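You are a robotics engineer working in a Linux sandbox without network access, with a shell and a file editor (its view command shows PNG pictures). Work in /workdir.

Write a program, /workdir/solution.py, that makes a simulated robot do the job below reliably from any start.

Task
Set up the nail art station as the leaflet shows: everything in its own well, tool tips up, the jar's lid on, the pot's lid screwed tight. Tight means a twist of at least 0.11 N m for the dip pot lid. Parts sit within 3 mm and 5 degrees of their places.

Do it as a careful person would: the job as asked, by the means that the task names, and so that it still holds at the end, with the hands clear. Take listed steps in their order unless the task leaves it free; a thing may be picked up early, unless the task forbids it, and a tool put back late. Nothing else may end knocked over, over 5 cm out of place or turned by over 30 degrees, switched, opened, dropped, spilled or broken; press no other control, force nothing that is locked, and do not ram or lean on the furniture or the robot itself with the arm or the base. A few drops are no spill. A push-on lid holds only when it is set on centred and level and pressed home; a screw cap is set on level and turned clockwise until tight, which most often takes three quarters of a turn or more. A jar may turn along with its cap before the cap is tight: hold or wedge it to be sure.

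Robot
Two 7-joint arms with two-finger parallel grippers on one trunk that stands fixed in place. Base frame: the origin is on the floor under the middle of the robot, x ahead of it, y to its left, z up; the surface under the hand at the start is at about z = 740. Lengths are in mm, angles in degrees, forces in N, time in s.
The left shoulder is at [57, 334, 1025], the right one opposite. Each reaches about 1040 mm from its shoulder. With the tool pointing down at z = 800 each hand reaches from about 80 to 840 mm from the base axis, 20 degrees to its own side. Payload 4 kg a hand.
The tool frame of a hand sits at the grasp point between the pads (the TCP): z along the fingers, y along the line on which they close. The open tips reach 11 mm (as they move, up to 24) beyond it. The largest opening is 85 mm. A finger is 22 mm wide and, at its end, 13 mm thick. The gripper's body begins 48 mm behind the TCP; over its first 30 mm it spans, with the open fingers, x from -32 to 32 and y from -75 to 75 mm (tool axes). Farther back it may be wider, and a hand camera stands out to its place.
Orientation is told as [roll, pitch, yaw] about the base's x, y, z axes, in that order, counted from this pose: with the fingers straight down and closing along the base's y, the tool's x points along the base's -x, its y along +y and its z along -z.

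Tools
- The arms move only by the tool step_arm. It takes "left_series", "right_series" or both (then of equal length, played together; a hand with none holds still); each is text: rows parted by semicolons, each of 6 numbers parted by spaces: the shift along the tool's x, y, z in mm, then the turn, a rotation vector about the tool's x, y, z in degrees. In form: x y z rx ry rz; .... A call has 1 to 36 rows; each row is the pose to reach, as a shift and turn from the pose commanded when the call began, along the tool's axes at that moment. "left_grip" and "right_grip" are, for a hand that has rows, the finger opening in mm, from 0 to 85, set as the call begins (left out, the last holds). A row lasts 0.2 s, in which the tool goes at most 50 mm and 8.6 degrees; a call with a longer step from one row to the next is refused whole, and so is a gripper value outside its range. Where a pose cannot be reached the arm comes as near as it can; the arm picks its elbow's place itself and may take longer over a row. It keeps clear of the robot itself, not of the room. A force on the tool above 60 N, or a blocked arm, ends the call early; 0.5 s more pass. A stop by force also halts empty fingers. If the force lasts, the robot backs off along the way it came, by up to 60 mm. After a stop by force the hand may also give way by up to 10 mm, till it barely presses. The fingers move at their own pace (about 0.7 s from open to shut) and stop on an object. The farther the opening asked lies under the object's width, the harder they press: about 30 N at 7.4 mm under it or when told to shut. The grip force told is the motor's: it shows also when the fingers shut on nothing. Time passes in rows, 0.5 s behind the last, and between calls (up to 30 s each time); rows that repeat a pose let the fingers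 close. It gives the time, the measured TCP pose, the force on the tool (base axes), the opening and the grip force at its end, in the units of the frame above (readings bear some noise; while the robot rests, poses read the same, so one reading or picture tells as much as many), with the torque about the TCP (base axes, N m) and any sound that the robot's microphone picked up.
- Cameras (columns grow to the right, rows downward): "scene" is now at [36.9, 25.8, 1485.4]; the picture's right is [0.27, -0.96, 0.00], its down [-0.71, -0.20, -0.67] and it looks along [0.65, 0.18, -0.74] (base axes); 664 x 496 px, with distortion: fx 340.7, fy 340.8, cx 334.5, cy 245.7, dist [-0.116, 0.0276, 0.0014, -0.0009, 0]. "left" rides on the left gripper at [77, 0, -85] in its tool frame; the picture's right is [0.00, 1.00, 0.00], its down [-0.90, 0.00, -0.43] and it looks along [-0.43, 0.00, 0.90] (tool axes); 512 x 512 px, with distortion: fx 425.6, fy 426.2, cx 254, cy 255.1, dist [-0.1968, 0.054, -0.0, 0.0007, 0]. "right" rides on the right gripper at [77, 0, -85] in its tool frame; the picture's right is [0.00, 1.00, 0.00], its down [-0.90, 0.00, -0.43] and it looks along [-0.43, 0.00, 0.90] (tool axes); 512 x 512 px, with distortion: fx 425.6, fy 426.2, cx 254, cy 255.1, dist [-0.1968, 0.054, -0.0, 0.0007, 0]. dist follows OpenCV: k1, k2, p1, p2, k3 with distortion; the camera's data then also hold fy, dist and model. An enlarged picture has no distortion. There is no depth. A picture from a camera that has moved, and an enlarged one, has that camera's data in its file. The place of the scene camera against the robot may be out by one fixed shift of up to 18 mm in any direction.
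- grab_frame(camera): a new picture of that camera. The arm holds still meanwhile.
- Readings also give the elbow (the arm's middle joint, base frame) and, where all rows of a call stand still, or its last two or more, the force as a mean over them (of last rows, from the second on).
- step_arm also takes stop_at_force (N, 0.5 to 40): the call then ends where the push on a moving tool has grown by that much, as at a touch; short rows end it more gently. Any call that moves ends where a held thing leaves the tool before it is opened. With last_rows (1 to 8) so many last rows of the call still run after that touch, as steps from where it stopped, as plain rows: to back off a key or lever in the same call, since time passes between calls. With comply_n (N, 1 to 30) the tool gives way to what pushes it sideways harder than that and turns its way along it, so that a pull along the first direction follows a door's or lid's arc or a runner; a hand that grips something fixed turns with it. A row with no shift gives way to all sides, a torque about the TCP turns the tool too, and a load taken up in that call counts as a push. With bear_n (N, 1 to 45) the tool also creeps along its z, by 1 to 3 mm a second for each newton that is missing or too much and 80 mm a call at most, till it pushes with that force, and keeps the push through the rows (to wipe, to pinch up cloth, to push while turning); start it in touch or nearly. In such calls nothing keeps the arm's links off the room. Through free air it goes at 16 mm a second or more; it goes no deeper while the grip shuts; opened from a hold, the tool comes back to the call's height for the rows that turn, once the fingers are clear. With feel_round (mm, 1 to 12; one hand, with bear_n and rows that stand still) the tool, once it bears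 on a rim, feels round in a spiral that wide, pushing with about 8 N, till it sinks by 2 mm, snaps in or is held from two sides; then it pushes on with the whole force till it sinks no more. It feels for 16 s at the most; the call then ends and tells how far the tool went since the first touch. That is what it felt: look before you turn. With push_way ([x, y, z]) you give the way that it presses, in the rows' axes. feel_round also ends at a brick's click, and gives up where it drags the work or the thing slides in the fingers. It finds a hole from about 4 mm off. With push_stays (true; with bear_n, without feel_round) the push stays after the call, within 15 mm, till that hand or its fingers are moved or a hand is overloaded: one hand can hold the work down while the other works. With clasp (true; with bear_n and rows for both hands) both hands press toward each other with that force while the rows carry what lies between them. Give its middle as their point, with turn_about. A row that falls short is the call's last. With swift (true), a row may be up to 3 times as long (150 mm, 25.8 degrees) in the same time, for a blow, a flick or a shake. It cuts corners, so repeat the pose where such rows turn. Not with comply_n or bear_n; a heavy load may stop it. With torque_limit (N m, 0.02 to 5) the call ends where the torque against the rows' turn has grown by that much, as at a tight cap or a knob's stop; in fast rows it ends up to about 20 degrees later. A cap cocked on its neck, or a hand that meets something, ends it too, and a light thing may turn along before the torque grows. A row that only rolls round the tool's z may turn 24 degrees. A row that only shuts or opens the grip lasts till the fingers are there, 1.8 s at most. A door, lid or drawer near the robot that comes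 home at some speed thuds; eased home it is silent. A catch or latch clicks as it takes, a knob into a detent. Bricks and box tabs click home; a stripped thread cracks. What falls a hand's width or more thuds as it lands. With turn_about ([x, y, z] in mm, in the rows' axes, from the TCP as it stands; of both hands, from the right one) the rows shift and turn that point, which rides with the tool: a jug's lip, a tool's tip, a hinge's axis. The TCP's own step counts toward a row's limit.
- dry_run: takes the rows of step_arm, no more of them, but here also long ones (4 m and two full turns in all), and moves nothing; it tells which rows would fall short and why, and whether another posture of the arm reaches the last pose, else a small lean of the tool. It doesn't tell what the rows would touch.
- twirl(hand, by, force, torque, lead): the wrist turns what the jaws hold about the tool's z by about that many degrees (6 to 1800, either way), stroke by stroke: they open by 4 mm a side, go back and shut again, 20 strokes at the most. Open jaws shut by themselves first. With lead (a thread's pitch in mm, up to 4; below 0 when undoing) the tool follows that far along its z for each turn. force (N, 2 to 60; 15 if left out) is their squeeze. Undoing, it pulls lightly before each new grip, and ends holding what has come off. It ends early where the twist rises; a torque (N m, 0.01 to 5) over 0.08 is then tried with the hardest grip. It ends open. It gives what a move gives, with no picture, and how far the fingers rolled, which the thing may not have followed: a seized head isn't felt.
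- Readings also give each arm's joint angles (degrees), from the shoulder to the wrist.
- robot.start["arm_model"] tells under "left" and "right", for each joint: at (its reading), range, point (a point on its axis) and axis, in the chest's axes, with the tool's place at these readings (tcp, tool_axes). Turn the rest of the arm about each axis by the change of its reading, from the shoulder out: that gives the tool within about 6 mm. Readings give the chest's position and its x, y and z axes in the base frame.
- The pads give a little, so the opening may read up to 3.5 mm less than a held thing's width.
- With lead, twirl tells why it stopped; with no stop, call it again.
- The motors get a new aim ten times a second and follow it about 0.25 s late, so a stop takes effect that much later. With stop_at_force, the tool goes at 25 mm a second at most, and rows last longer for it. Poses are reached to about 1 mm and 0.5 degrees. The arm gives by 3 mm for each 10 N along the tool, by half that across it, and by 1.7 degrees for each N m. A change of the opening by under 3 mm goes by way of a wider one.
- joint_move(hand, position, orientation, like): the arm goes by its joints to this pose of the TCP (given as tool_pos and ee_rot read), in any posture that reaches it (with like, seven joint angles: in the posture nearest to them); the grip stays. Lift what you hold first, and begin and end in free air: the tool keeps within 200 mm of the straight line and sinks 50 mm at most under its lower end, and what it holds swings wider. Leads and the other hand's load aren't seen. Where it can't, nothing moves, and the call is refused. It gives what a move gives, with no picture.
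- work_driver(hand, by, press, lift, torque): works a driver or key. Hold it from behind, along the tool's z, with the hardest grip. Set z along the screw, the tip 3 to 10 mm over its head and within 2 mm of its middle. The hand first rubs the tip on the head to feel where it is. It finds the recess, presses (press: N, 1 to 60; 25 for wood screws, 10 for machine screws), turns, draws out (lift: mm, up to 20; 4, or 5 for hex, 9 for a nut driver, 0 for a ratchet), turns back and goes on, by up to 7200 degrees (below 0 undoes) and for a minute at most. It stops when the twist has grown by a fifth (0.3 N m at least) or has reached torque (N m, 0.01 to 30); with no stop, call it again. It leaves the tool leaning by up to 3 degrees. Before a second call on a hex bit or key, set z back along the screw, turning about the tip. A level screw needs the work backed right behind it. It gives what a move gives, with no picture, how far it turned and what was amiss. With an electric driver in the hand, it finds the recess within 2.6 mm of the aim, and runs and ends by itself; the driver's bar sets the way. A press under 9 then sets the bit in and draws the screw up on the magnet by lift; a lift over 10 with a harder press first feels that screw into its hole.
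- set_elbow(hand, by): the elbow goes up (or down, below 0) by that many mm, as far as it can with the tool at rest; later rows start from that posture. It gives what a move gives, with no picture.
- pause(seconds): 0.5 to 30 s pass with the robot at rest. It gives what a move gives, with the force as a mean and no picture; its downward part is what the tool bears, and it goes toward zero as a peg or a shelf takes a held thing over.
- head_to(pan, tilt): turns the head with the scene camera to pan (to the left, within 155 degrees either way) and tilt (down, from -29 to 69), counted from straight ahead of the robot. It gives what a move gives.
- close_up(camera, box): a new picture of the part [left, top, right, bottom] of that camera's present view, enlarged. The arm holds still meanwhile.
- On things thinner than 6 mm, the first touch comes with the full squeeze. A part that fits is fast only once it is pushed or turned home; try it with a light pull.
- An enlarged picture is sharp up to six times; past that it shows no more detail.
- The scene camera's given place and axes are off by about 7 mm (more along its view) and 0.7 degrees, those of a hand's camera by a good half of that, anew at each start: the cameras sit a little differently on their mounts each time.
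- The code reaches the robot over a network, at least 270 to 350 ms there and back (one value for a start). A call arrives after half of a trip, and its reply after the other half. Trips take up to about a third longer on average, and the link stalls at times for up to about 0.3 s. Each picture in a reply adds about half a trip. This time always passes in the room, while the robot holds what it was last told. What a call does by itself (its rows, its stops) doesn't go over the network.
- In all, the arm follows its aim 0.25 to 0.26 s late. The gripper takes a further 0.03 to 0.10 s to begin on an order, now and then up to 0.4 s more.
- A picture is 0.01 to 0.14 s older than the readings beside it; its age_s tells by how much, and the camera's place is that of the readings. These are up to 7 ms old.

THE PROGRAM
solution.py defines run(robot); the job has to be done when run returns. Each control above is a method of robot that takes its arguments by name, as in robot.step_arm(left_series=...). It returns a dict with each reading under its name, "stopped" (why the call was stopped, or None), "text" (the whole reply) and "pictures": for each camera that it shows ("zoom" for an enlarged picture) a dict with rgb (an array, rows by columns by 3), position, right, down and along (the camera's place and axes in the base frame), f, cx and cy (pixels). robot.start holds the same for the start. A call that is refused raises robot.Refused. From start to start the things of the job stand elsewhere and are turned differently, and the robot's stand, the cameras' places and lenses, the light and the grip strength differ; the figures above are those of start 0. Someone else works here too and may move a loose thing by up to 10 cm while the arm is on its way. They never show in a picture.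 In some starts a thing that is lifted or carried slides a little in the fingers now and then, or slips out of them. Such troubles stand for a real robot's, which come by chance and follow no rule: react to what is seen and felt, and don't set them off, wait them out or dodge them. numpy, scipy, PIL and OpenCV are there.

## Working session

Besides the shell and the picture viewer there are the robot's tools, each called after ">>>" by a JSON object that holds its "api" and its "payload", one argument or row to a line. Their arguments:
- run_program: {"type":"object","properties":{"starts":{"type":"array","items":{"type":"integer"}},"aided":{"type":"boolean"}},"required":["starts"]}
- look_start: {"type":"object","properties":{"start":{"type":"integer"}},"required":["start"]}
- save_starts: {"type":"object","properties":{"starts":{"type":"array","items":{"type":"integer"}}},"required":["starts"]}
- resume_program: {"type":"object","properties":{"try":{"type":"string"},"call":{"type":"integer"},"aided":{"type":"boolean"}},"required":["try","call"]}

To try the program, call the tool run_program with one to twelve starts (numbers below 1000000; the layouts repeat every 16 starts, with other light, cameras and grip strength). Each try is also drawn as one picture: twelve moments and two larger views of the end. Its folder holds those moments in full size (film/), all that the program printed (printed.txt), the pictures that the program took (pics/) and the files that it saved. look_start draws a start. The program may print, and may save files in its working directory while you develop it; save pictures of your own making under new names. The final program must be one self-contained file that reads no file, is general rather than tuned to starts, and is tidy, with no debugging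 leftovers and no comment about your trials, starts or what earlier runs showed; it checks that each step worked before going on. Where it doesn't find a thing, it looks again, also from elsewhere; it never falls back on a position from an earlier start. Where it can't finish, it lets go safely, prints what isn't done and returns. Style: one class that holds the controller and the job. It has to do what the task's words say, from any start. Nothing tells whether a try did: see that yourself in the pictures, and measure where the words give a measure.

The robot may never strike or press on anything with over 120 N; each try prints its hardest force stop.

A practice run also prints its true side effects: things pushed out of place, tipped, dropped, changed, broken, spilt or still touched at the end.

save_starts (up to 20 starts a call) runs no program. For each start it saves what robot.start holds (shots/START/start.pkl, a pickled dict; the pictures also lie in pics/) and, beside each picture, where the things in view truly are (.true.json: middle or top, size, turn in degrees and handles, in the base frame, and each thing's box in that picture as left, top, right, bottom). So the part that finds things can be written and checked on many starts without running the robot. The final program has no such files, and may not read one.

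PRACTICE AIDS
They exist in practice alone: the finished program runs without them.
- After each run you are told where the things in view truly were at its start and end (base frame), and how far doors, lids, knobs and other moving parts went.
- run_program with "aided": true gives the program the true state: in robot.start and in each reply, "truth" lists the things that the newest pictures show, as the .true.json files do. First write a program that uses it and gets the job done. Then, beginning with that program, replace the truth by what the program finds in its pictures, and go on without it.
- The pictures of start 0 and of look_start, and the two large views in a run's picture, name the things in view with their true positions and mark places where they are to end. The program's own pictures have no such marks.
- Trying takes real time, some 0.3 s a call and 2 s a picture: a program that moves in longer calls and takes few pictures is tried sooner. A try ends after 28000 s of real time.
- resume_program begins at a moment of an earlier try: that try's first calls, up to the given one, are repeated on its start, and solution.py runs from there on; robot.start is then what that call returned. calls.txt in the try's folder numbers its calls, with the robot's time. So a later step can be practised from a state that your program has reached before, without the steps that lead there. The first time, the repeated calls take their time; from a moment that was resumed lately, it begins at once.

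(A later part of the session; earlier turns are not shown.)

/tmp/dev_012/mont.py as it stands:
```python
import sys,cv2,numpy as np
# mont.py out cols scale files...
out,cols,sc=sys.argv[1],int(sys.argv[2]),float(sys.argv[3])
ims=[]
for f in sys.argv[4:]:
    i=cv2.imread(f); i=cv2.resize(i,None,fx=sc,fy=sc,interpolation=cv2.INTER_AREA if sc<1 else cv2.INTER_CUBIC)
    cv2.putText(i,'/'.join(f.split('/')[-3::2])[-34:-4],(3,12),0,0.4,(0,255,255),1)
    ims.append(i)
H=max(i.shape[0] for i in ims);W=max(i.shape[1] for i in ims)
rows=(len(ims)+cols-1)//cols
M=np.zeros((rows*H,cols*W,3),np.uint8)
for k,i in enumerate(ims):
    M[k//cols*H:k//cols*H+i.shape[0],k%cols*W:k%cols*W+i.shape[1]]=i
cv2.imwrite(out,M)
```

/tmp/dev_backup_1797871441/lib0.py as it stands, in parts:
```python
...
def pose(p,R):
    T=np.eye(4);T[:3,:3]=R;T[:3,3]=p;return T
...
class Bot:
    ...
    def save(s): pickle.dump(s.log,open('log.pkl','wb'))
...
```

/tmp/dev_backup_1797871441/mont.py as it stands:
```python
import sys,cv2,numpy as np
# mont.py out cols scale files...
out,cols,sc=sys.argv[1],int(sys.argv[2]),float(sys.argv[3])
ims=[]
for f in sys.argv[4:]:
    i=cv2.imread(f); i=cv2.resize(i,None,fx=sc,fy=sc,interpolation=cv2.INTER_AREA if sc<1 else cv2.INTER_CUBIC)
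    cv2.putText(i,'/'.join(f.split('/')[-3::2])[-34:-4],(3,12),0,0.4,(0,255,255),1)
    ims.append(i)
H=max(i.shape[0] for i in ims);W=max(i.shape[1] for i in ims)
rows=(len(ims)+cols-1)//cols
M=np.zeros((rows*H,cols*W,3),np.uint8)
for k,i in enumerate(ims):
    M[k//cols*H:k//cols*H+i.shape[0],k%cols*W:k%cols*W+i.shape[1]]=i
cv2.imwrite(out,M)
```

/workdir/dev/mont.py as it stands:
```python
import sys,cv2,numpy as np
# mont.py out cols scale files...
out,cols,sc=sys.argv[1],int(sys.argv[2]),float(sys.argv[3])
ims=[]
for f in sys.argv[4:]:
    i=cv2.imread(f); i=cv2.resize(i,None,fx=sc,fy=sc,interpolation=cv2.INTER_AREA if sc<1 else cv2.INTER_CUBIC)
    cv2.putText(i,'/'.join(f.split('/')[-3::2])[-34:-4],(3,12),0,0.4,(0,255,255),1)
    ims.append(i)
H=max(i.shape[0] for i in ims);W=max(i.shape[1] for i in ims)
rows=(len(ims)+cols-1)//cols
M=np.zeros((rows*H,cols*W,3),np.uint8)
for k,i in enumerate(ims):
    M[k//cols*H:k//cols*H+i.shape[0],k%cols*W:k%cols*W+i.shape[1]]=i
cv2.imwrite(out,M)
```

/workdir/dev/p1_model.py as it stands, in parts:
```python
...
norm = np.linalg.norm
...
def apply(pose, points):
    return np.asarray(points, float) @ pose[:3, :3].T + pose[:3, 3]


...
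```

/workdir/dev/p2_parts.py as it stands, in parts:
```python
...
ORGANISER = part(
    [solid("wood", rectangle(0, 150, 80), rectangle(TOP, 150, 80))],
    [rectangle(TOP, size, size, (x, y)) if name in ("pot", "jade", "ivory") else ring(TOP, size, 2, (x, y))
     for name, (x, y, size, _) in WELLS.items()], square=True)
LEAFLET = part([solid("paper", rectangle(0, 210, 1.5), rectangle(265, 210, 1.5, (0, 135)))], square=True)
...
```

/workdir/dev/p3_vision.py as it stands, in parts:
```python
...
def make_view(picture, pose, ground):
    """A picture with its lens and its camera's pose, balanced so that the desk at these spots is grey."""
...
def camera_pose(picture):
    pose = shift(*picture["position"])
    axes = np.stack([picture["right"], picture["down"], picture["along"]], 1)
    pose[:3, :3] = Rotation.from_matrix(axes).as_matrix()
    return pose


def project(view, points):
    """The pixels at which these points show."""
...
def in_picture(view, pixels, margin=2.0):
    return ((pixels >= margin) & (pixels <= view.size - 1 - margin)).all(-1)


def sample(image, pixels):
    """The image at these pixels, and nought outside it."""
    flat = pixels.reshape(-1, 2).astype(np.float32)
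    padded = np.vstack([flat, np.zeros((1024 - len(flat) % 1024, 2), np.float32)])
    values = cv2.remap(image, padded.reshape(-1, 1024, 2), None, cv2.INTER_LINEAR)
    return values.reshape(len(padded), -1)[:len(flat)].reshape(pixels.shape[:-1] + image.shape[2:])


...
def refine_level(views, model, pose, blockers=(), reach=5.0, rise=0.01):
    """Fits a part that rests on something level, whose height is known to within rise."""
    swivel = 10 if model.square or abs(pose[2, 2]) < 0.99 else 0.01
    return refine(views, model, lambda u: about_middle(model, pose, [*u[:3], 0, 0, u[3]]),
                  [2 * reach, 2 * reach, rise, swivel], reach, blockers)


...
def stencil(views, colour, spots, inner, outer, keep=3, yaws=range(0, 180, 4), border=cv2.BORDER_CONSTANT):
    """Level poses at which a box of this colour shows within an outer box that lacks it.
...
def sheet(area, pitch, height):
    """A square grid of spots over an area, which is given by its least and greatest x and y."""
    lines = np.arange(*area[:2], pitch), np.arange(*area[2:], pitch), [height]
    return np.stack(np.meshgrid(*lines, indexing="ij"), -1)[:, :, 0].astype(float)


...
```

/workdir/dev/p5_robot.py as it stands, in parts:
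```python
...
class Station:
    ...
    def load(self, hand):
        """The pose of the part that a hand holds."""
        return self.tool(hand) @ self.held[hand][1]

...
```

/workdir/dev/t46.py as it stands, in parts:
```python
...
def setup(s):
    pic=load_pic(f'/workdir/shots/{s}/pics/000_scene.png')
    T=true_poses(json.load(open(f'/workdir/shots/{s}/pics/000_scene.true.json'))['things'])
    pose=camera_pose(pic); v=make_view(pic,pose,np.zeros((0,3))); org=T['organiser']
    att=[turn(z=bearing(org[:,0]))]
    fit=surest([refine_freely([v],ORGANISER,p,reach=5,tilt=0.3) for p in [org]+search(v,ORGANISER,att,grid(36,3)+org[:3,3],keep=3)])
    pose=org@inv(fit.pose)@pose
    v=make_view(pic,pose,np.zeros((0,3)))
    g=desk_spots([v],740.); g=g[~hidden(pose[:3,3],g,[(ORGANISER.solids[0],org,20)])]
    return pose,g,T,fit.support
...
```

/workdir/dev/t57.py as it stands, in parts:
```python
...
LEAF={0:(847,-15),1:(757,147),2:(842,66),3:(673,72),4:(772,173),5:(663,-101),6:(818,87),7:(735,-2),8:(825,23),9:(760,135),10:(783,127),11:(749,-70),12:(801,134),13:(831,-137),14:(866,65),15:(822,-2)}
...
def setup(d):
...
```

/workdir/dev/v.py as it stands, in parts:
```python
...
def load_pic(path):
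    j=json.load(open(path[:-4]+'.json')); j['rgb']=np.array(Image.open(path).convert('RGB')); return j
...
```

View /workdir/runs/046_start149/film.png

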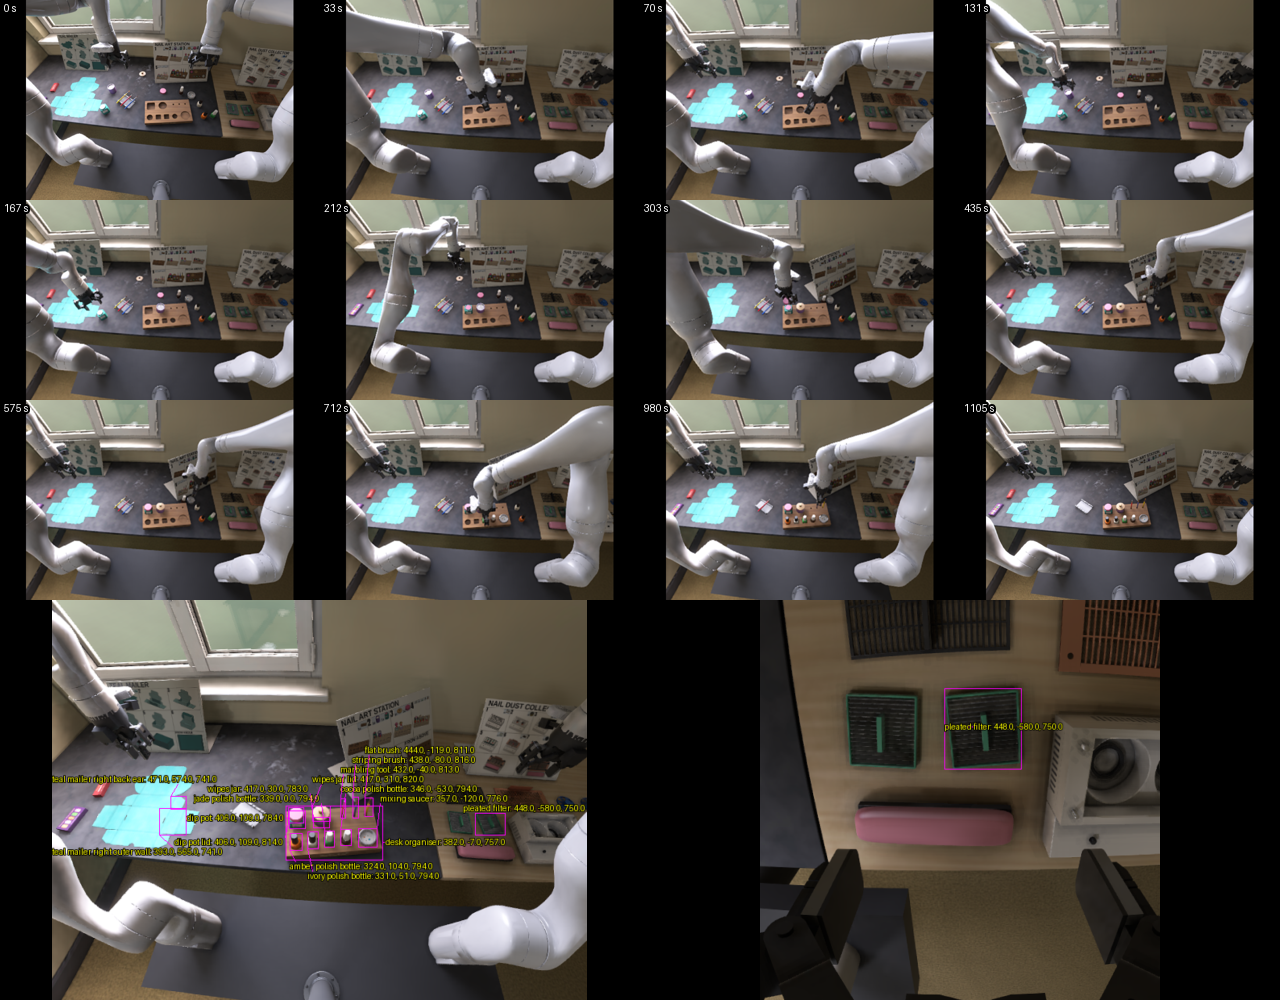

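```bash
cd /workdir/runs/046_start149; ls film; sed -n '85,200p' calls.txt | tr '\n' ';' | sed 's/ s step_arm//g'; cd pics; python3 /workdir/dev/mont.py /tmp/m149.png 4 0.75 120_left.png 123_left.png 128_left.png 130_left.png 133_left.png 136_left.png 140_left.png 146_left.png 174_right.png 177_right.png 179_right.png 191_right.png; for f in 120_left 123_left 128_left 130_left 133_left 136_left 140_left 174_right 177_right; do python3 -c "
import json
d=json.load(open('$f.json')); print('$f',{k:d[k] for k in d if k in('position','along')})"; done
```

```text
00_0s.png
01_33s.png
02_70s.png
03_131s.png
04_167s.png
05_212s.png
06_303s.png
07_435s.png
08_575s.png
09_712s.png
10_980s.png
11_1105s.png
85 216.6 s grab_frame;86 218.3;87 225.2;88 225.5 s grab_frame;89 227.9;90 229.9;91 230.9;92 235.0;93 238.7;94 239.9;95 241.6;96 241.8 s grab_frame;97 247.9;98 248.9;99 249.2 s grab_frame;100 252.4;101 256.1;102 257.1;103 257.4 s grab_frame;104 264.5;105 264.9 s grab_frame;106 269.4;107 269.7 s grab_frame;108 284.1;109 284.4 s grab_frame;110 289.1;111 290.7;112 291.8;113 292.1 s grab_frame;114 294.5;115 294.8 s grab_frame;116 297.1;117 302.5;118 302.8 s grab_frame;119 304.9;120 307.0;121 308.0;122 309.0;123 310.0;124 311.1;125 313.9;126 315.7;127 361.6 s twirl;128 362.6;129 364.2;130 364.6 s grab_frame;131 373.3;132 377.4;133 377.7 s grab_frame;134 386.8;135 387.8;136 389.6;137 389.9 s grab_frame;138 391.3;139 392.8;140 394.0;141 395.8;142 402.9;143 403.9;144 404.3 s grab_frame;145 411.5;146 411.8 s grab_frame;147 416.3;148 416.6 s grab_frame;149 430.5;150 430.8 s grab_frame;151 435.1;152 436.7;153 437.0 s grab_frame;154 438.3;155 440.0;156 441.2;157 443.0;158 445.2;159 445.6 s grab_frame;160 452.7;161 453.0 s grab_frame;162 457.5;163 457.8 s grab_frame;164 473.0;165 473.3 s grab_frame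;166 480.0;167 481.6;168 482.7;169 483.7;170 484.0 s grab_frame;171 485.3;172 487.2;173 488.4;174 490.0;175 495.6;176 495.9 s grab_frame;177 503.0;178 503.3 s grab_frame;179 507.8;180 508.2 s grab_frame;181 522.0;182 522.3 s grab_frame;183 528.9;184 530.5;185 530.8 s grab_frame;186 533.0;187 533.3 s grab_frame;188 535.4;189 539.4;190 545.3;191 545.6 s grab_frame;192 552.8;193 553.1 s grab_frame;194 557.6;195 558.0 s grab_frame;196 574.9;197 575.2 s grab_frame;198 584.8;199 586.5;200 586.8 s grab_frame;120_left {'position': [477.3, -18.2, 1023.2], 'along': [-0.3416, 0.2608, -0.9029]}
123_left {'position': [619.8, 0.9, 950.0], 'along': [-0.3661, 0.2074, -0.9071]}
128_left {'position': [469.8, -58.6, 1034.3], 'along': [0.2772, 0.327, -0.9035]}
130_left {'position': [601.8, 158.8, 1033.2], 'along': [-0.1583, -0.3985, -0.9035]}
133_left {'position': [632.9, -5.5, 1055.0], 'along': [-0.3667, 0.2166, -0.9047]}
136_left {'position': [582.8, 25.1, 950.9], 'along': [-0.434, 0.0013, -0.9008]}
140_left {'position': [583.2, 24.5, 875.3], 'along': [-0.4315, -0.0, -0.902]}
174_right {'position': [465.6, -63.8, 1034.9], 'along': [0.2029, -0.3807, -0.9022]}
177_right {'position': [546.0, -306.6, 1032.5], 'along': [-0.0604, 0.428, -0.9018]}
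```

View /tmp/m149.png

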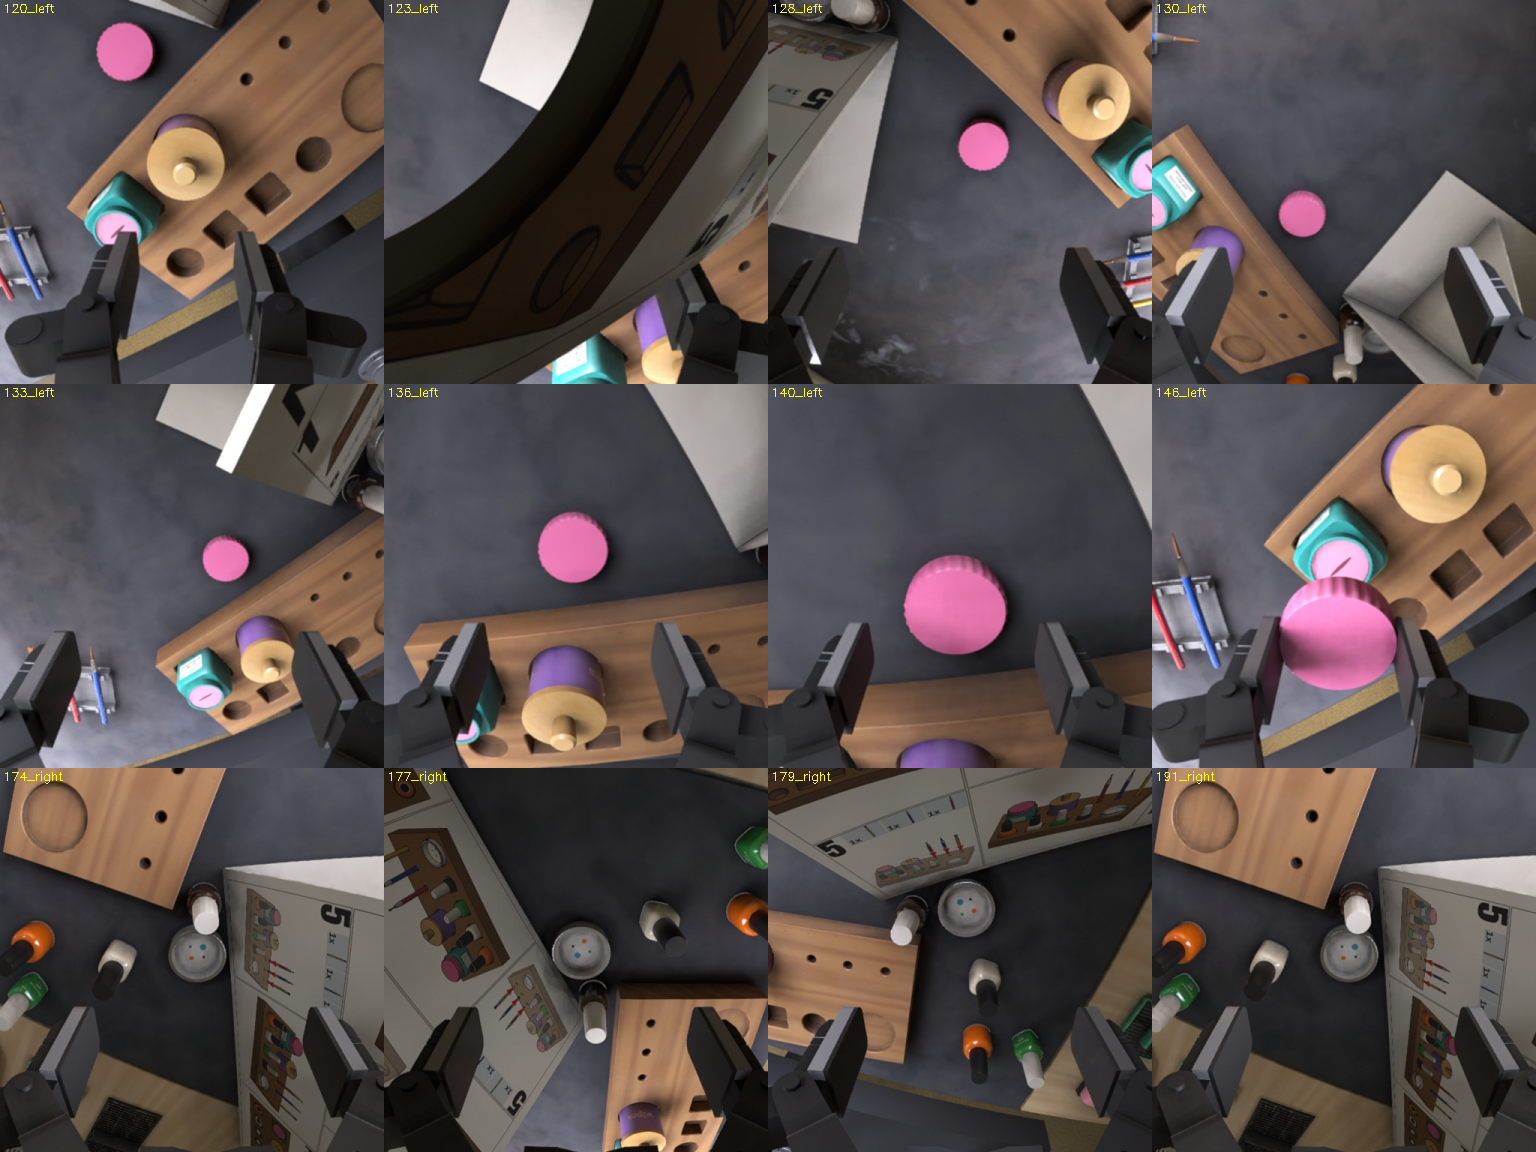

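```bash
cd /workdir/runs/046_start149; sed -n '60,90p' calls.txt | tr '\n' ';' | sed 's/ s step_arm//g'; cd pics; python3 /workdir/dev/mont.py /tmp/m149b.png 4 0.75 007_zoom.png 045_zoom.png 098_left.png 101_left.png 105_left.png 107_left.png 111_left.png 120_left.png; for f in 098_left 101_left 105_left 107_left 111_left; do python3 -c "
import json
d=json.load(open('$f.json')); print('$f',{k:d[k] for k in d if k in('position','along')})"; done; cd /workdir/dev; cat t57.py; sed -n '/def seek_organiser/,/def find(/p' p5_robot.py
```

```text
60 171.9;61 173.3;62 173.7 s grab_frame;63 175.4;64 178.2;65 178.6 s grab_frame;66 180.8;67 186.6;68 186.9 s grab_frame;69 188.9;70 190.9;71 191.9;72 192.9;73 193.9;74 198.5;75 199.9;76 201.6;77 201.9 s grab_frame;78 207.1;79 208.1;80 208.5 s grab_frame;81 211.7;82 213.3;83 213.6 s grab_frame;84 216.3;85 216.6 s grab_frame;86 218.3;87 225.2;88 225.5 s grab_frame;89 227.9;90 229.9;098_left {'position': [414.8, 31.1, 987.6], 'along': [-0.0559, 0.4276, -0.9022]}
101_left {'position': [780.6, 184.7, 964.5], 'along': [-0.3728, 0.2102, -0.9038]}
105_left {'position': [782.5, 183.5, 892.1], 'along': [-0.3741, 0.2184, -0.9012]}
107_left {'position': [781.6, 183.5, 864.6], 'along': [-0.3743, 0.2109, -0.9031]}
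111_left {'position': [476.7, -18.0, 1001.9], 'along': [-0.3399, 0.2564, -0.9049]}
import sys,os
os.environ['OMP_NUM_THREADS']=os.environ['OPENBLAS_NUM_THREADS']='1'
exec(open('v.py').read())
cv2.setNumThreads(1)
LEAF={0:(847,-15),1:(757,147),2:(842,66),3:(673,72),4:(772,173),5:(663,-101),6:(818,87),7:(735,-2),8:(825,23),9:(760,135),10:(783,127),11:(749,-70),12:(801,134),13:(831,-137),14:(866,65),15:(822,-2)}
RUNS=sorted(d for r in ('036','037','041','042','020') for d in glob.glob(f'/workdir/runs/{r}_start*'))
def truth(s):
    out={}
    for k in range(400+s%16,600,16):
        t=json.load(open(glob.glob(f'../shots/{k}/pics/*scene.true.json')[0])); t=t if isinstance(t,list) else t.get('things',t)
        out.update(true_poses(t))
    return out
def setup(d):
    s=int(d.split('start')[1]); zs=sorted(glob.glob(d+'/pics/*_zoom.png'))[:6]; T=truth(s); st=mock(s); st.desk=740
    def views_of(k):
        if k and not(len(zs)==6 and int(zs[5].split('/')[-1][:3])<70): k=0
        out=[]
        for p in zs[k:k+3]:
            j=load_pic(p); pose=st.scene_error@camera_pose(j); out.append(make_view(j,pose,st.bare_desk(pose)))
        return out
    c='/tmp/c_'+d.split('/')[-1]+'.pkl'; v=views_of(0)
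    if not os.path.exists(c):
        seen=st.find_organiser(v); pickle.dump((seen,refine_freely(v,ORGANISER,seen,tilt=0.3).pose),open(c,'wb'))
    seen,fit=pickle.load(open(c,'rb')); st.organiser=seen
    return s,st,T,v,views_of,T['organiser']@inv(fit)
if __name__=='__main__':
  for d in RUNS[int(sys.argv[1])::2]:
    s,st,T,v,views_of,err=setup(d); st.organiser=T['organiser']
    for w in v: w.pose=err@w.pose
    area=(apply(st.organiser,ORGANISER.corners)[:,0].max(),1000,-540,900); t=time.time()
    ps=stencil(v,'paper',sheet(area,4,740),(-210,210,0,36),(-240,240,-24,36),keep=4,yaws=range(-120,-59,3))
    fits=[refine_level(v,LEAFLET,p,reach=12) for p in ps]
    print(d[14:].replace('_start','/'),*['%s%d,%d:%.2f/%.2f'%('*'*int(norm(f.pose[:2,3]-LEAF[s%16])<12),*f.pose[:2,3],f.score,f.support) for f in fits if f.pose[1,3]<560 and f.support>0.4],flush=True)
    def seek_organiser(self, views):
        """The organiser's pose in the head's pictures, or failing that as a free hand sees it from above."""
        with suppress(Setback):
            return self.find_organiser(views)
        for hand in (hand for hand in SIDES if hand not in self.held):
            pose = shift(510, 100 * SIDES[hand])
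            with suppress(Setback):
                for _ in range(2):      # the second picture shows all of it
                    self.reach_out(hand, shift(x=-30) @ hand_pose([*pose[:2, 3], self.desk + 330], 180, -25))
                    pose = self.find_organiser([self.look(hand)])
                return pose
        raise Setback("the organiser was not found")

    def find_leaflets(self, views):
        """Finds the leaflet's pages, which stand behind the organiser and must not be brushed."""
        area = (apply(self.organiser, ORGANISER.corners)[:, 0].max(), 1000, -540, 900)
        poses = stencil(views, "paper", sheet(area, 4, self.desk), (-210, 210, 0, 36), (-240, 240, -24, 36),
                        keep=4, yaws=range(-120, -59, 3))
        self.leaflets = []
        for fit in sorted((refine_level(views, LEAFLET, pose, reach=12) for pose in poses), key=lambda fit: -fit.score):
            if fit.score > 0.4 and all(abs(apply(inv(other), fit.pose[:3, 3])[0]) > 380 for other in self.leaflets):
                self.leaflets.append(fit.pose)

    def find(self, views, name, area=WORK_AREA):
```

View /tmp/m149b.png

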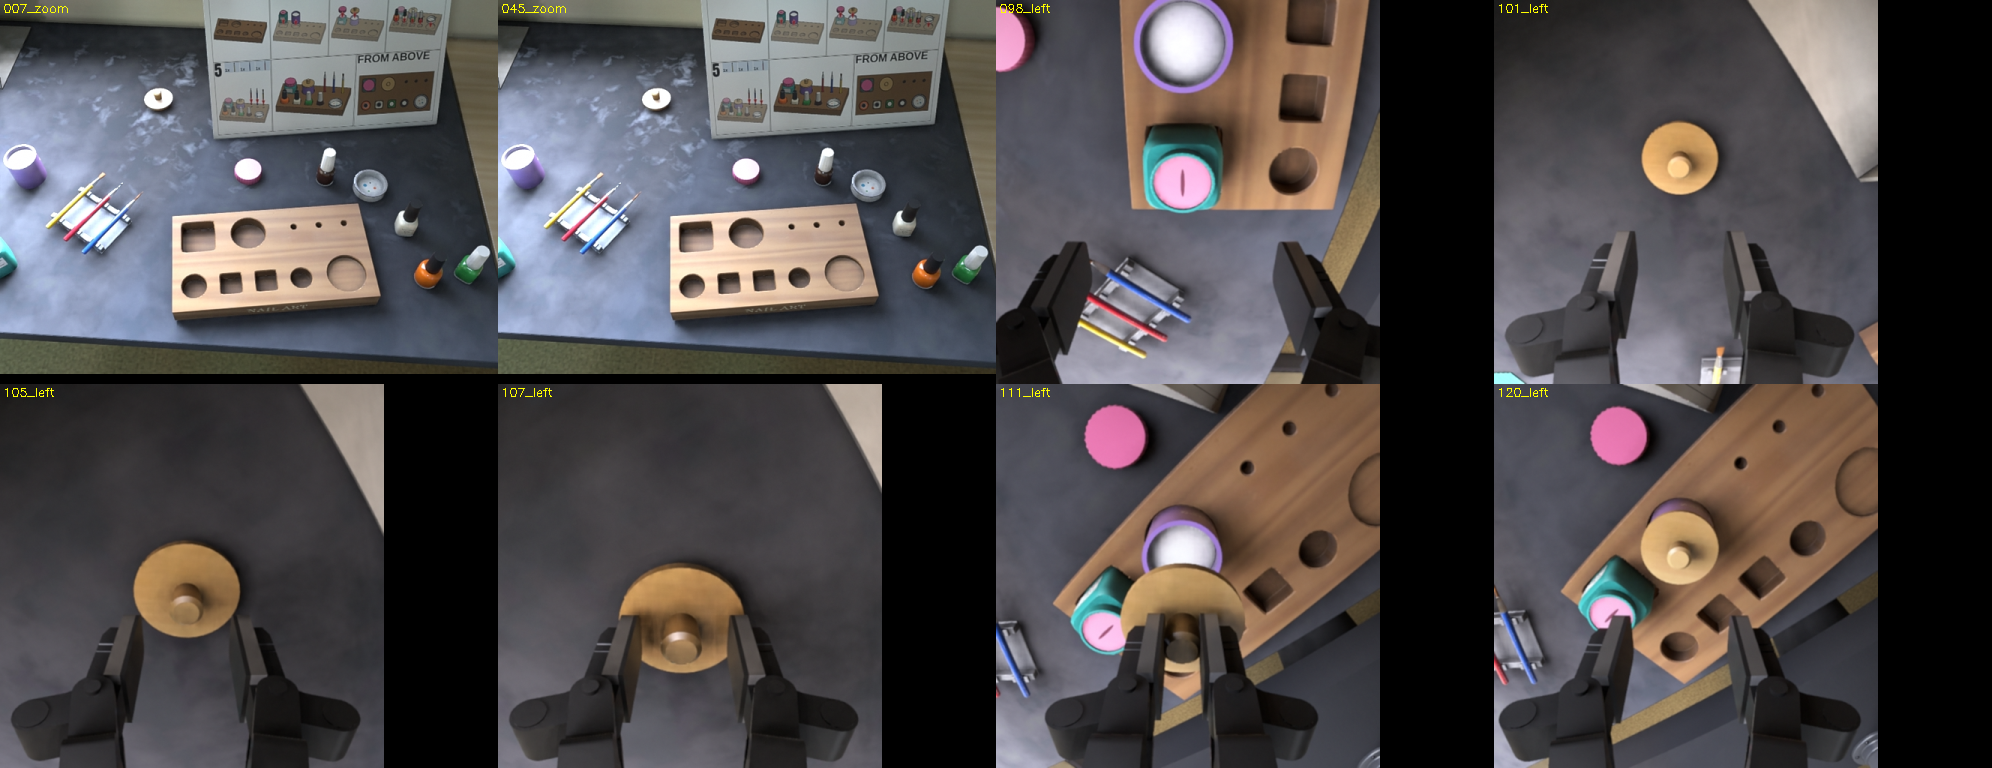

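```bash
cd /workdir/dev; cat > t60.py <<'EOF'
import sys
exec(open('t57.py').read().split("if __name__")[0])
RUNS=sorted(d for r in sys.argv[2].split(',') for d in glob.glob(f'/workdir/runs/{r}_start*'))
for d in RUNS[int(sys.argv[1])::2]:
    s,st,T,v,views_of,err=setup(d); st.organiser=T['organiser']
    for w in v: w.pose=err@w.pose
    area=(apply(st.organiser,ORGANISER.corners)[:,0].max(),1000,-540,900); t=time.time()
    ps=stencil(v,'paper',sheet(area,4,740),(-210,210,0,36),(-240,240,-24,36),keep=4,yaws=range(-120,-59,3))
    fits=[refine_level(v,LEAFLET,p,reach=12) for p in ps]
    print(d[14:].replace('_start','/'),*['%s%d,%d:%.2f/%.2f'%('*'*int(norm(f.pose[:2,3]-LEAF[s%16])<12),*f.pose[:2,3],f.score,f.support) for f in fits],flush=True)
EOF
(python3 t60.py 0 046,043 > /tmp/l0.txt & python3 t60.py 1 046,043 > /tmp/l1.txt; wait); sort /tmp/l0.txt /tmp/l1.txt; sed -n 1,100p p3_vision.py; sed -n '/^def plan_of/,/^def around/p' p3_vision.py; sed -n 1,28p p1_model.py
```

```text
043/127 *823,-2:0.96/0.98 831,171:0.43/0.48 814,-165:0.37/0.42 970,-88:0.22/0.27
043/128 *846,-14:0.82/0.99 879,692:0.43/0.45 869,145:0.45/0.60 820,-183:0.29/0.41
043/129 *756,147:0.94/0.98 785,691:0.39/0.45 774,-14:0.35/0.39 739,315:0.34/0.37
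043/130 *841,67:0.92/0.99 886,697:0.52/0.56 855,234:0.37/0.42 886,875:0.52/0.59
043/131 *674,71:0.94/0.96 735,697:0.77/0.80 946,-420:0.57/0.60 680,251:0.31/0.37
043/132 *773,172:0.93/0.97 759,16:0.39/0.42 788,352:0.43/0.48 935,235:0.30/0.31
043/133 664,-115:0.37/0.52 822,-245:0.15/0.23 798,39:0.13/0.20 506,-161:0.09/0.27
043/134 *817,87:0.82/0.98 838,253:0.37/0.41 958,-56:0.20/0.23 837,689:0.33/0.36
043/135 *735,-1:0.92/0.96 782,695:0.38/0.44 743,168:0.36/0.39 881,-150:0.21/0.24
043/137 *762,134:0.85/0.97 738,-27:0.32/0.40 788,311:0.37/0.41 526,-406:0.13/0.28
043/138 792,88:0.94/0.98 829,693:0.20/0.24 751,268:0.36/0.39 945,142:0.43/0.43
043/152 *824,23:0.90/1.00 835,691:0.46/0.49 825,-156:0.34/0.38 822,193:0.40/0.43
046/139 *748,-70:0.94/0.94 906,-223:0.21/0.24 743,90:0.44/0.53 961,699:0.53/0.53
046/140 *803,133:0.90/0.98 819,300:0.38/0.41 785,-38:0.32/0.40 951,-1:0.28/0.25
046/141 *829,-136:0.87/0.85 886,649:0.92/0.92 849,-299:0.44/0.46 808,27:0.41/0.46
046/142 *866,65:0.70/0.99 880,226:0.44/0.58 935,853:0.83/0.95 694,-418:0.13/0.19
046/143 *823,-1:0.89/1.00 839,701:0.85/0.86 831,164:0.36/0.41 814,-169:0.32/0.37
046/144 *846,-14:0.88/1.00 870,145:0.46/0.59 819,-183:0.28/0.39 880,692:0.40/0.42
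046/145 *757,147:0.89/0.99 775,-20:0.34/0.38 740,310:0.39/0.44 785,749:0.67/0.72
046/146 *843,66:0.92/0.98 890,688:0.51/0.55 858,243:0.38/0.39 829,-90:0.37/0.44
046/147 *673,71:0.95/0.95 736,699:0.74/0.76 944,-357:0.53/0.60 680,244:0.32/0.35
046/148 *771,172:0.95/0.98 785,334:0.42/0.50 932,219:0.40/0.41 916,41:0.24/0.22
046/149 947,340:0.47/0.76 935,-203:0.18/0.21 948,502:0.27/0.73 881,-39:0.12/0.26
046/168 *824,23:0.87/0.99 836,692:0.44/0.49 825,-155:0.29/0.35 965,806:0.48/0.49
# ------------------------------------------------------------------------------------ vision

# Hue with its spread, saturation range, and brightness range counted in the desk's brightness.
COLOURS = {
    "wood": (26, 14, 0.22, 0.80, 0.9, 99), "beech": (36, 18, 0.00, 0.68, 1.3, 99),
    "teal": (166, 20, 0.28, 1.00, 0.0, 99), "purple": (282, 42, 0.17, 0.75, 0.0, 99),
    "pink": (333, 16, 0.22, 0.80, 0.8, 99), "orange": (25, 12, 0.72, 1.00, 0.6, 99),
    "green": (128, 24, 0.38, 1.00, 0.0, 99), "brown": (14, 26, 0.30, 1.00, 0.0, 1.5),
    "cream": (40, 25, 0.00, 0.42, 1.3, 99), "white": (40, 180, 0.00, 0.28, 1.4, 99),
    "black": (40, 180, 0.00, 0.60, 0.0, 1.0), "red": (352, 14, 0.50, 1.00, 0.6, 99),
    "blue": (221, 16, 0.42, 1.00, 0.5, 99), "yellow": (52, 11, 0.36, 1.00, 1.0, 99),
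    "steel": (40, 180, 0.00, 0.32, 1.2, 99), "paper": (50, 24, 0.06, 0.26, 0.85, 99),
    "desk": (40, 180, 0.00, 0.26, 0.0, 99),
}


def make_view(picture, pose, ground):
    """A picture with its lens and its camera's pose, balanced so that the desk at these spots is grey."""
    rgb = cv2.GaussianBlur(picture["rgb"].astype(np.float32), (0, 0), 0.7)
    view = SimpleNamespace(
        rgb=rgb, pose=pose, focal=np.array([picture["f"], picture.get("fy", picture["f"])]),
        centre=np.array([picture["cx"], picture["cy"]]), size=np.array(rgb.shape[1::-1]),
        lens=np.array(picture.get("dist", np.zeros(5))), likeness={}, blockers=[])
    desk = desk_colour(view, ground)
    gain = 1 + (desk.mean(-1, keepdims=True) / desk - 1) * ramp(rgb.max(2), 255, 215)[..., None]
    view.hsv = cv2.cvtColor((rgb * gain).astype(np.float32), cv2.COLOR_RGB2HSV)
    view.level = np.minimum(desk.mean(-1), 130)
    return view


def greyish(colours, tint):
    top = colours.max(-1)
    return (top - colours.min(-1) < tint * top) & (top > 20) & (top < 215)


def desk_colour(view, ground):
    """The desk's colour at each pixel, by the nearest of these spots on it; without any, the picture's grey."""
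    pixels = project(view, ground)
    pixels = pixels[in_picture(view, pixels) & greyish(sample(view.rgb, pixels), 0.45)]
    if len(pixels) < 16:
        return np.median(np.vstack([view.rgb[greyish(view.rgb, 0.27)], [70, 70, 70]]), axis=0)
    nodes = (np.dstack(np.meshgrid(range(8), range(8))) + 0.5) * view.size / 8
    nearest = cKDTree(pixels).query(nodes, min(len(pixels), 120))[1]
    return cv2.resize(np.median(sample(view.rgb, pixels)[nearest], axis=2), view.size)


def camera_pose(picture):
    pose = shift(*picture["position"])
    axes = np.stack([picture["right"], picture["down"], picture["along"]], 1)
    pose[:3, :3] = Rotation.from_matrix(axes).as_matrix()
    return pose


def project(view, points):
    """The pixels at which these points show."""
    local = (points - view.pose[:3, 3]) @ view.pose[:3, :3]
    depth = np.maximum(local[..., 2], 1.0)
    x, y = np.clip(local[..., 0] / depth, -2, 2), np.clip(local[..., 1] / depth, -2, 2)
    k1, k2, p1, p2, k3 = view.lens
    r = x * x + y * y
    gain = 1 + r * (k1 + r * (k2 + r * k3))
    bent = np.stack([x * gain + 2 * p1 * x * y + p2 * (r + 2 * x * x),
                     y * gain + 2 * p2 * x * y + p1 * (r + 2 * y * y)], -1)
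    return bent * view.focal + view.centre


def pixels_per_mm(view, point):
    return view.focal[0] / max((point - view.pose[:3, 3]) @ view.pose[:3, 2], 50.0)


def in_picture(view, pixels, margin=2.0):
    return ((pixels >= margin) & (pixels <= view.size - 1 - margin)).all(-1)


def sample(image, pixels):
    """The image at these pixels, and nought outside it."""
    flat = pixels.reshape(-1, 2).astype(np.float32)
    padded = np.vstack([flat, np.zeros((1024 - len(flat) % 1024, 2), np.float32)])
    values = cv2.remap(image, padded.reshape(-1, 1024, 2), None, cv2.INTER_LINEAR)
    return values.reshape(len(padded), -1)[:len(flat)].reshape(pixels.shape[:-1] + image.shape[2:])


def likeness(view, colour):
    """How much each pixel looks like the colour, from 0 to 1."""
    if colour not in view.likeness:
        hue, spread, pale, deep, dark, bright = COLOURS[colour]
        h, s, v = cv2.split(view.hsv)
        glare = ramp(v, 180, 215)       # bright colours pale and drift
        tint = ramp(abs(wrap(h - hue)) - 12 * glare, spread + 10, spread)
        shade = ramp(v / view.level, dark - 0.25, dark) * ramp(v / view.level, bright + 0.5, bright)
        depth = ramp(s, deep + 0.12, deep)
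        if pale:
            depth *= ramp(s * (1 + 0.5 * glare), max(pale - 0.12, pale / 2), pale)
        else:
            tint = np.maximum(tint, ramp(s, 0.2, 0.1))
        burnt = 0.6 * ramp(view.rgb.min(2), 205, 235) * (dark >= 0.8)       # light colours burn out to white
        view.likeness[colour] = np.maximum(tint * shade * depth, burnt).astype(np.float32)
    return view.likeness[colour]


def plan_of(views, colour, spots):
    """How much each spot shows the colour in any of the pictures."""
    return np.max([sample(likeness(view, colour), project(view, spots)) for view in views], axis=0)


def desk_spots(views, height):
    """Spots that have the desk's colour all round them."""
    spots = sheet(WORK_AREA, 5, height)
    plan = (cv2.blur(plan_of(views, "desk", spots), (5, 5)) > 0.7).astype(np.uint8)
    plan = cv2.dilate(np.pad(plan, 30), np.ones((21, 21)))
    plan = cv2.erode(plan, np.ones((31, 31)))[30:-30, 30:-30]
    return spots[::4, ::4][plan[::4, ::4] > 0]


def stencil(views, colour, spots, inner, outer, keep=3, yaws=range(0, 180, 4), border=cv2.BORDER_CONSTANT):
    """Level poses at which a box of this colour shows within an outer box that lacks it.

    The spots are a square grid; a box is given by its least and greatest x and y.
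    """
    plan = plan_of(views, colour, spots)
    pitch = spots[1, 0, 0] - spots[0, 0, 0]
    half = int(norm(np.abs(outer).reshape(2, 2).max(1)) / pitch) + 1
    offsets = np.moveaxis(np.mgrid[-half:half + 1, -half:half + 1], 0, -1) * pitch
    best, turns = np.zeros(plan.shape), np.zeros(plan.shape)
    for yaw in yaws:
        x, y = np.moveaxis(offsets @ turn(z=yaw)[:2, :2], -1, 0)
        inside, around = (ramp(np.min([x - a, b - x, y - c, d - y], axis=0), -pitch / 2, pitch / 2)
                          for a, b, c, d in (inner, outer))
        kernel = inside / inside.sum() - (around - inside) / (around - inside).sum()
        answer = cv2.filter2D(plan, -1, kernel.astype(np.float32), borderType=border)
        best, turns = np.maximum(best, answer), np.where(answer > best, yaw, turns)
    poses = []
    while len(poses) < keep and best.max() > 0.15:
        cell = np.unravel_index(best.argmax(), best.shape)
        poses.append(shift(*spots[cell]) @ turn(z=turns[cell]))
        best[norm(spots - spots[cell], axis=-1) < 0.4 * (inner[1] - inner[0])] = 0
    return poses


def around(point, reach):
"""Sets up the nail art station as its leaflet shows.

The head's camera finds the organiser and the parts by fitting their outlines, and the hands' cameras
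are calibrated on the organiser.  Each part is looked at again before it is gripped and over its place,
is lowered by feel, and is checked once it is let go.  Tools pass from hand to hand to get their tips up.
After a setback the hands are freed and the part is looked for anew.

Lengths are in mm and angles in degrees.  A pose is a 4 x 4 matrix; a part's own frame has its
origin in the middle of its underside and z along its axis.
"""
from contextlib import suppress
from functools import lru_cache
from itertools import islice, product
from types import SimpleNamespace

import cv2
import numpy as np
from scipy.ndimage import maximum_filter1d
from scipy.spatial import ConvexHull, cKDTree
from scipy.spatial.transform import Rotation

# ---------------------------------------------------------------------------------- geometry

UP = np.array([0.0, 0.0, 1.0])
inv = np.linalg.inv
norm = np.linalg.norm
```

```bash
cd /workdir/dev
cat > t61.py <<'EOF'
# compares the first survey with the film's last frame: draws both as a pair of plans
import sys
exec(open('v.py').read())
cv2.setNumThreads(1)
runs=[d for r in sys.argv[1].split(',') for d in sorted(glob.glob(f'/workdir/runs/{r}_start*'))]
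tiles=[]
for d in runs:
    sc=load_pic(d+'/pics/000_scene.png'); zs=[load_pic(p) for p in sorted(glob.glob(d+'/pics/*_zoom.png'))[:3]]
    last=np.array(Image.open(sorted(glob.glob(d+'/film/*.png'))[-1]).convert('RGB'))
    if last.shape!=sc['rgb'].shape: last=cv2.resize(last,sc['rgb'].shape[1::-1])
    sc['rgb']=last; pose=camera_pose(zs[1]); none=np.zeros((0,3))
    vl=make_view(sc,pose,none); vs=[make_view(z,camera_pose(z),none) for z in zs]
    spots=sheet((200,1100,-750,850),4,740)
    a=np.zeros(spots.shape)
    for v in (vs[0],vs[2],vs[1]):
        px=project(v,spots); m=in_picture(v,px); a[m]=sample(v.rgb,px)[m]
    b=sample(vl.rgb,project(vl,spots))
    ga,gb=(cv2.GaussianBlur(x.mean(2).astype(np.float32),(0,0),0.8) for x in (a,b))
    gb*=np.median(ga[ga>0]/np.maximum(gb[ga>0],1))
    t=np.dstack([ga,gb,gb]); t=(255*np.clip(t/200,0,1)**0.7).astype(np.uint8)[::-1,::-1].copy()
    cv2.putText(t,d[14:].replace('_start','/'),(3,14),0,0.5,(255,255,0),1); tiles.append(t)
while len(tiles)%4: tiles.append(tiles[0]*0)
Image.fromarray(np.vstack([np.hstack(tiles[i:i+4]) for i in range(0,len(tiles),4)])).save(sys.argv[2])
EOF
python3 t61.py 046,043 /tmp/mv1.png; python3 t61.py 041,042 /tmp/mv2.png
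```

```text
(no output)
```

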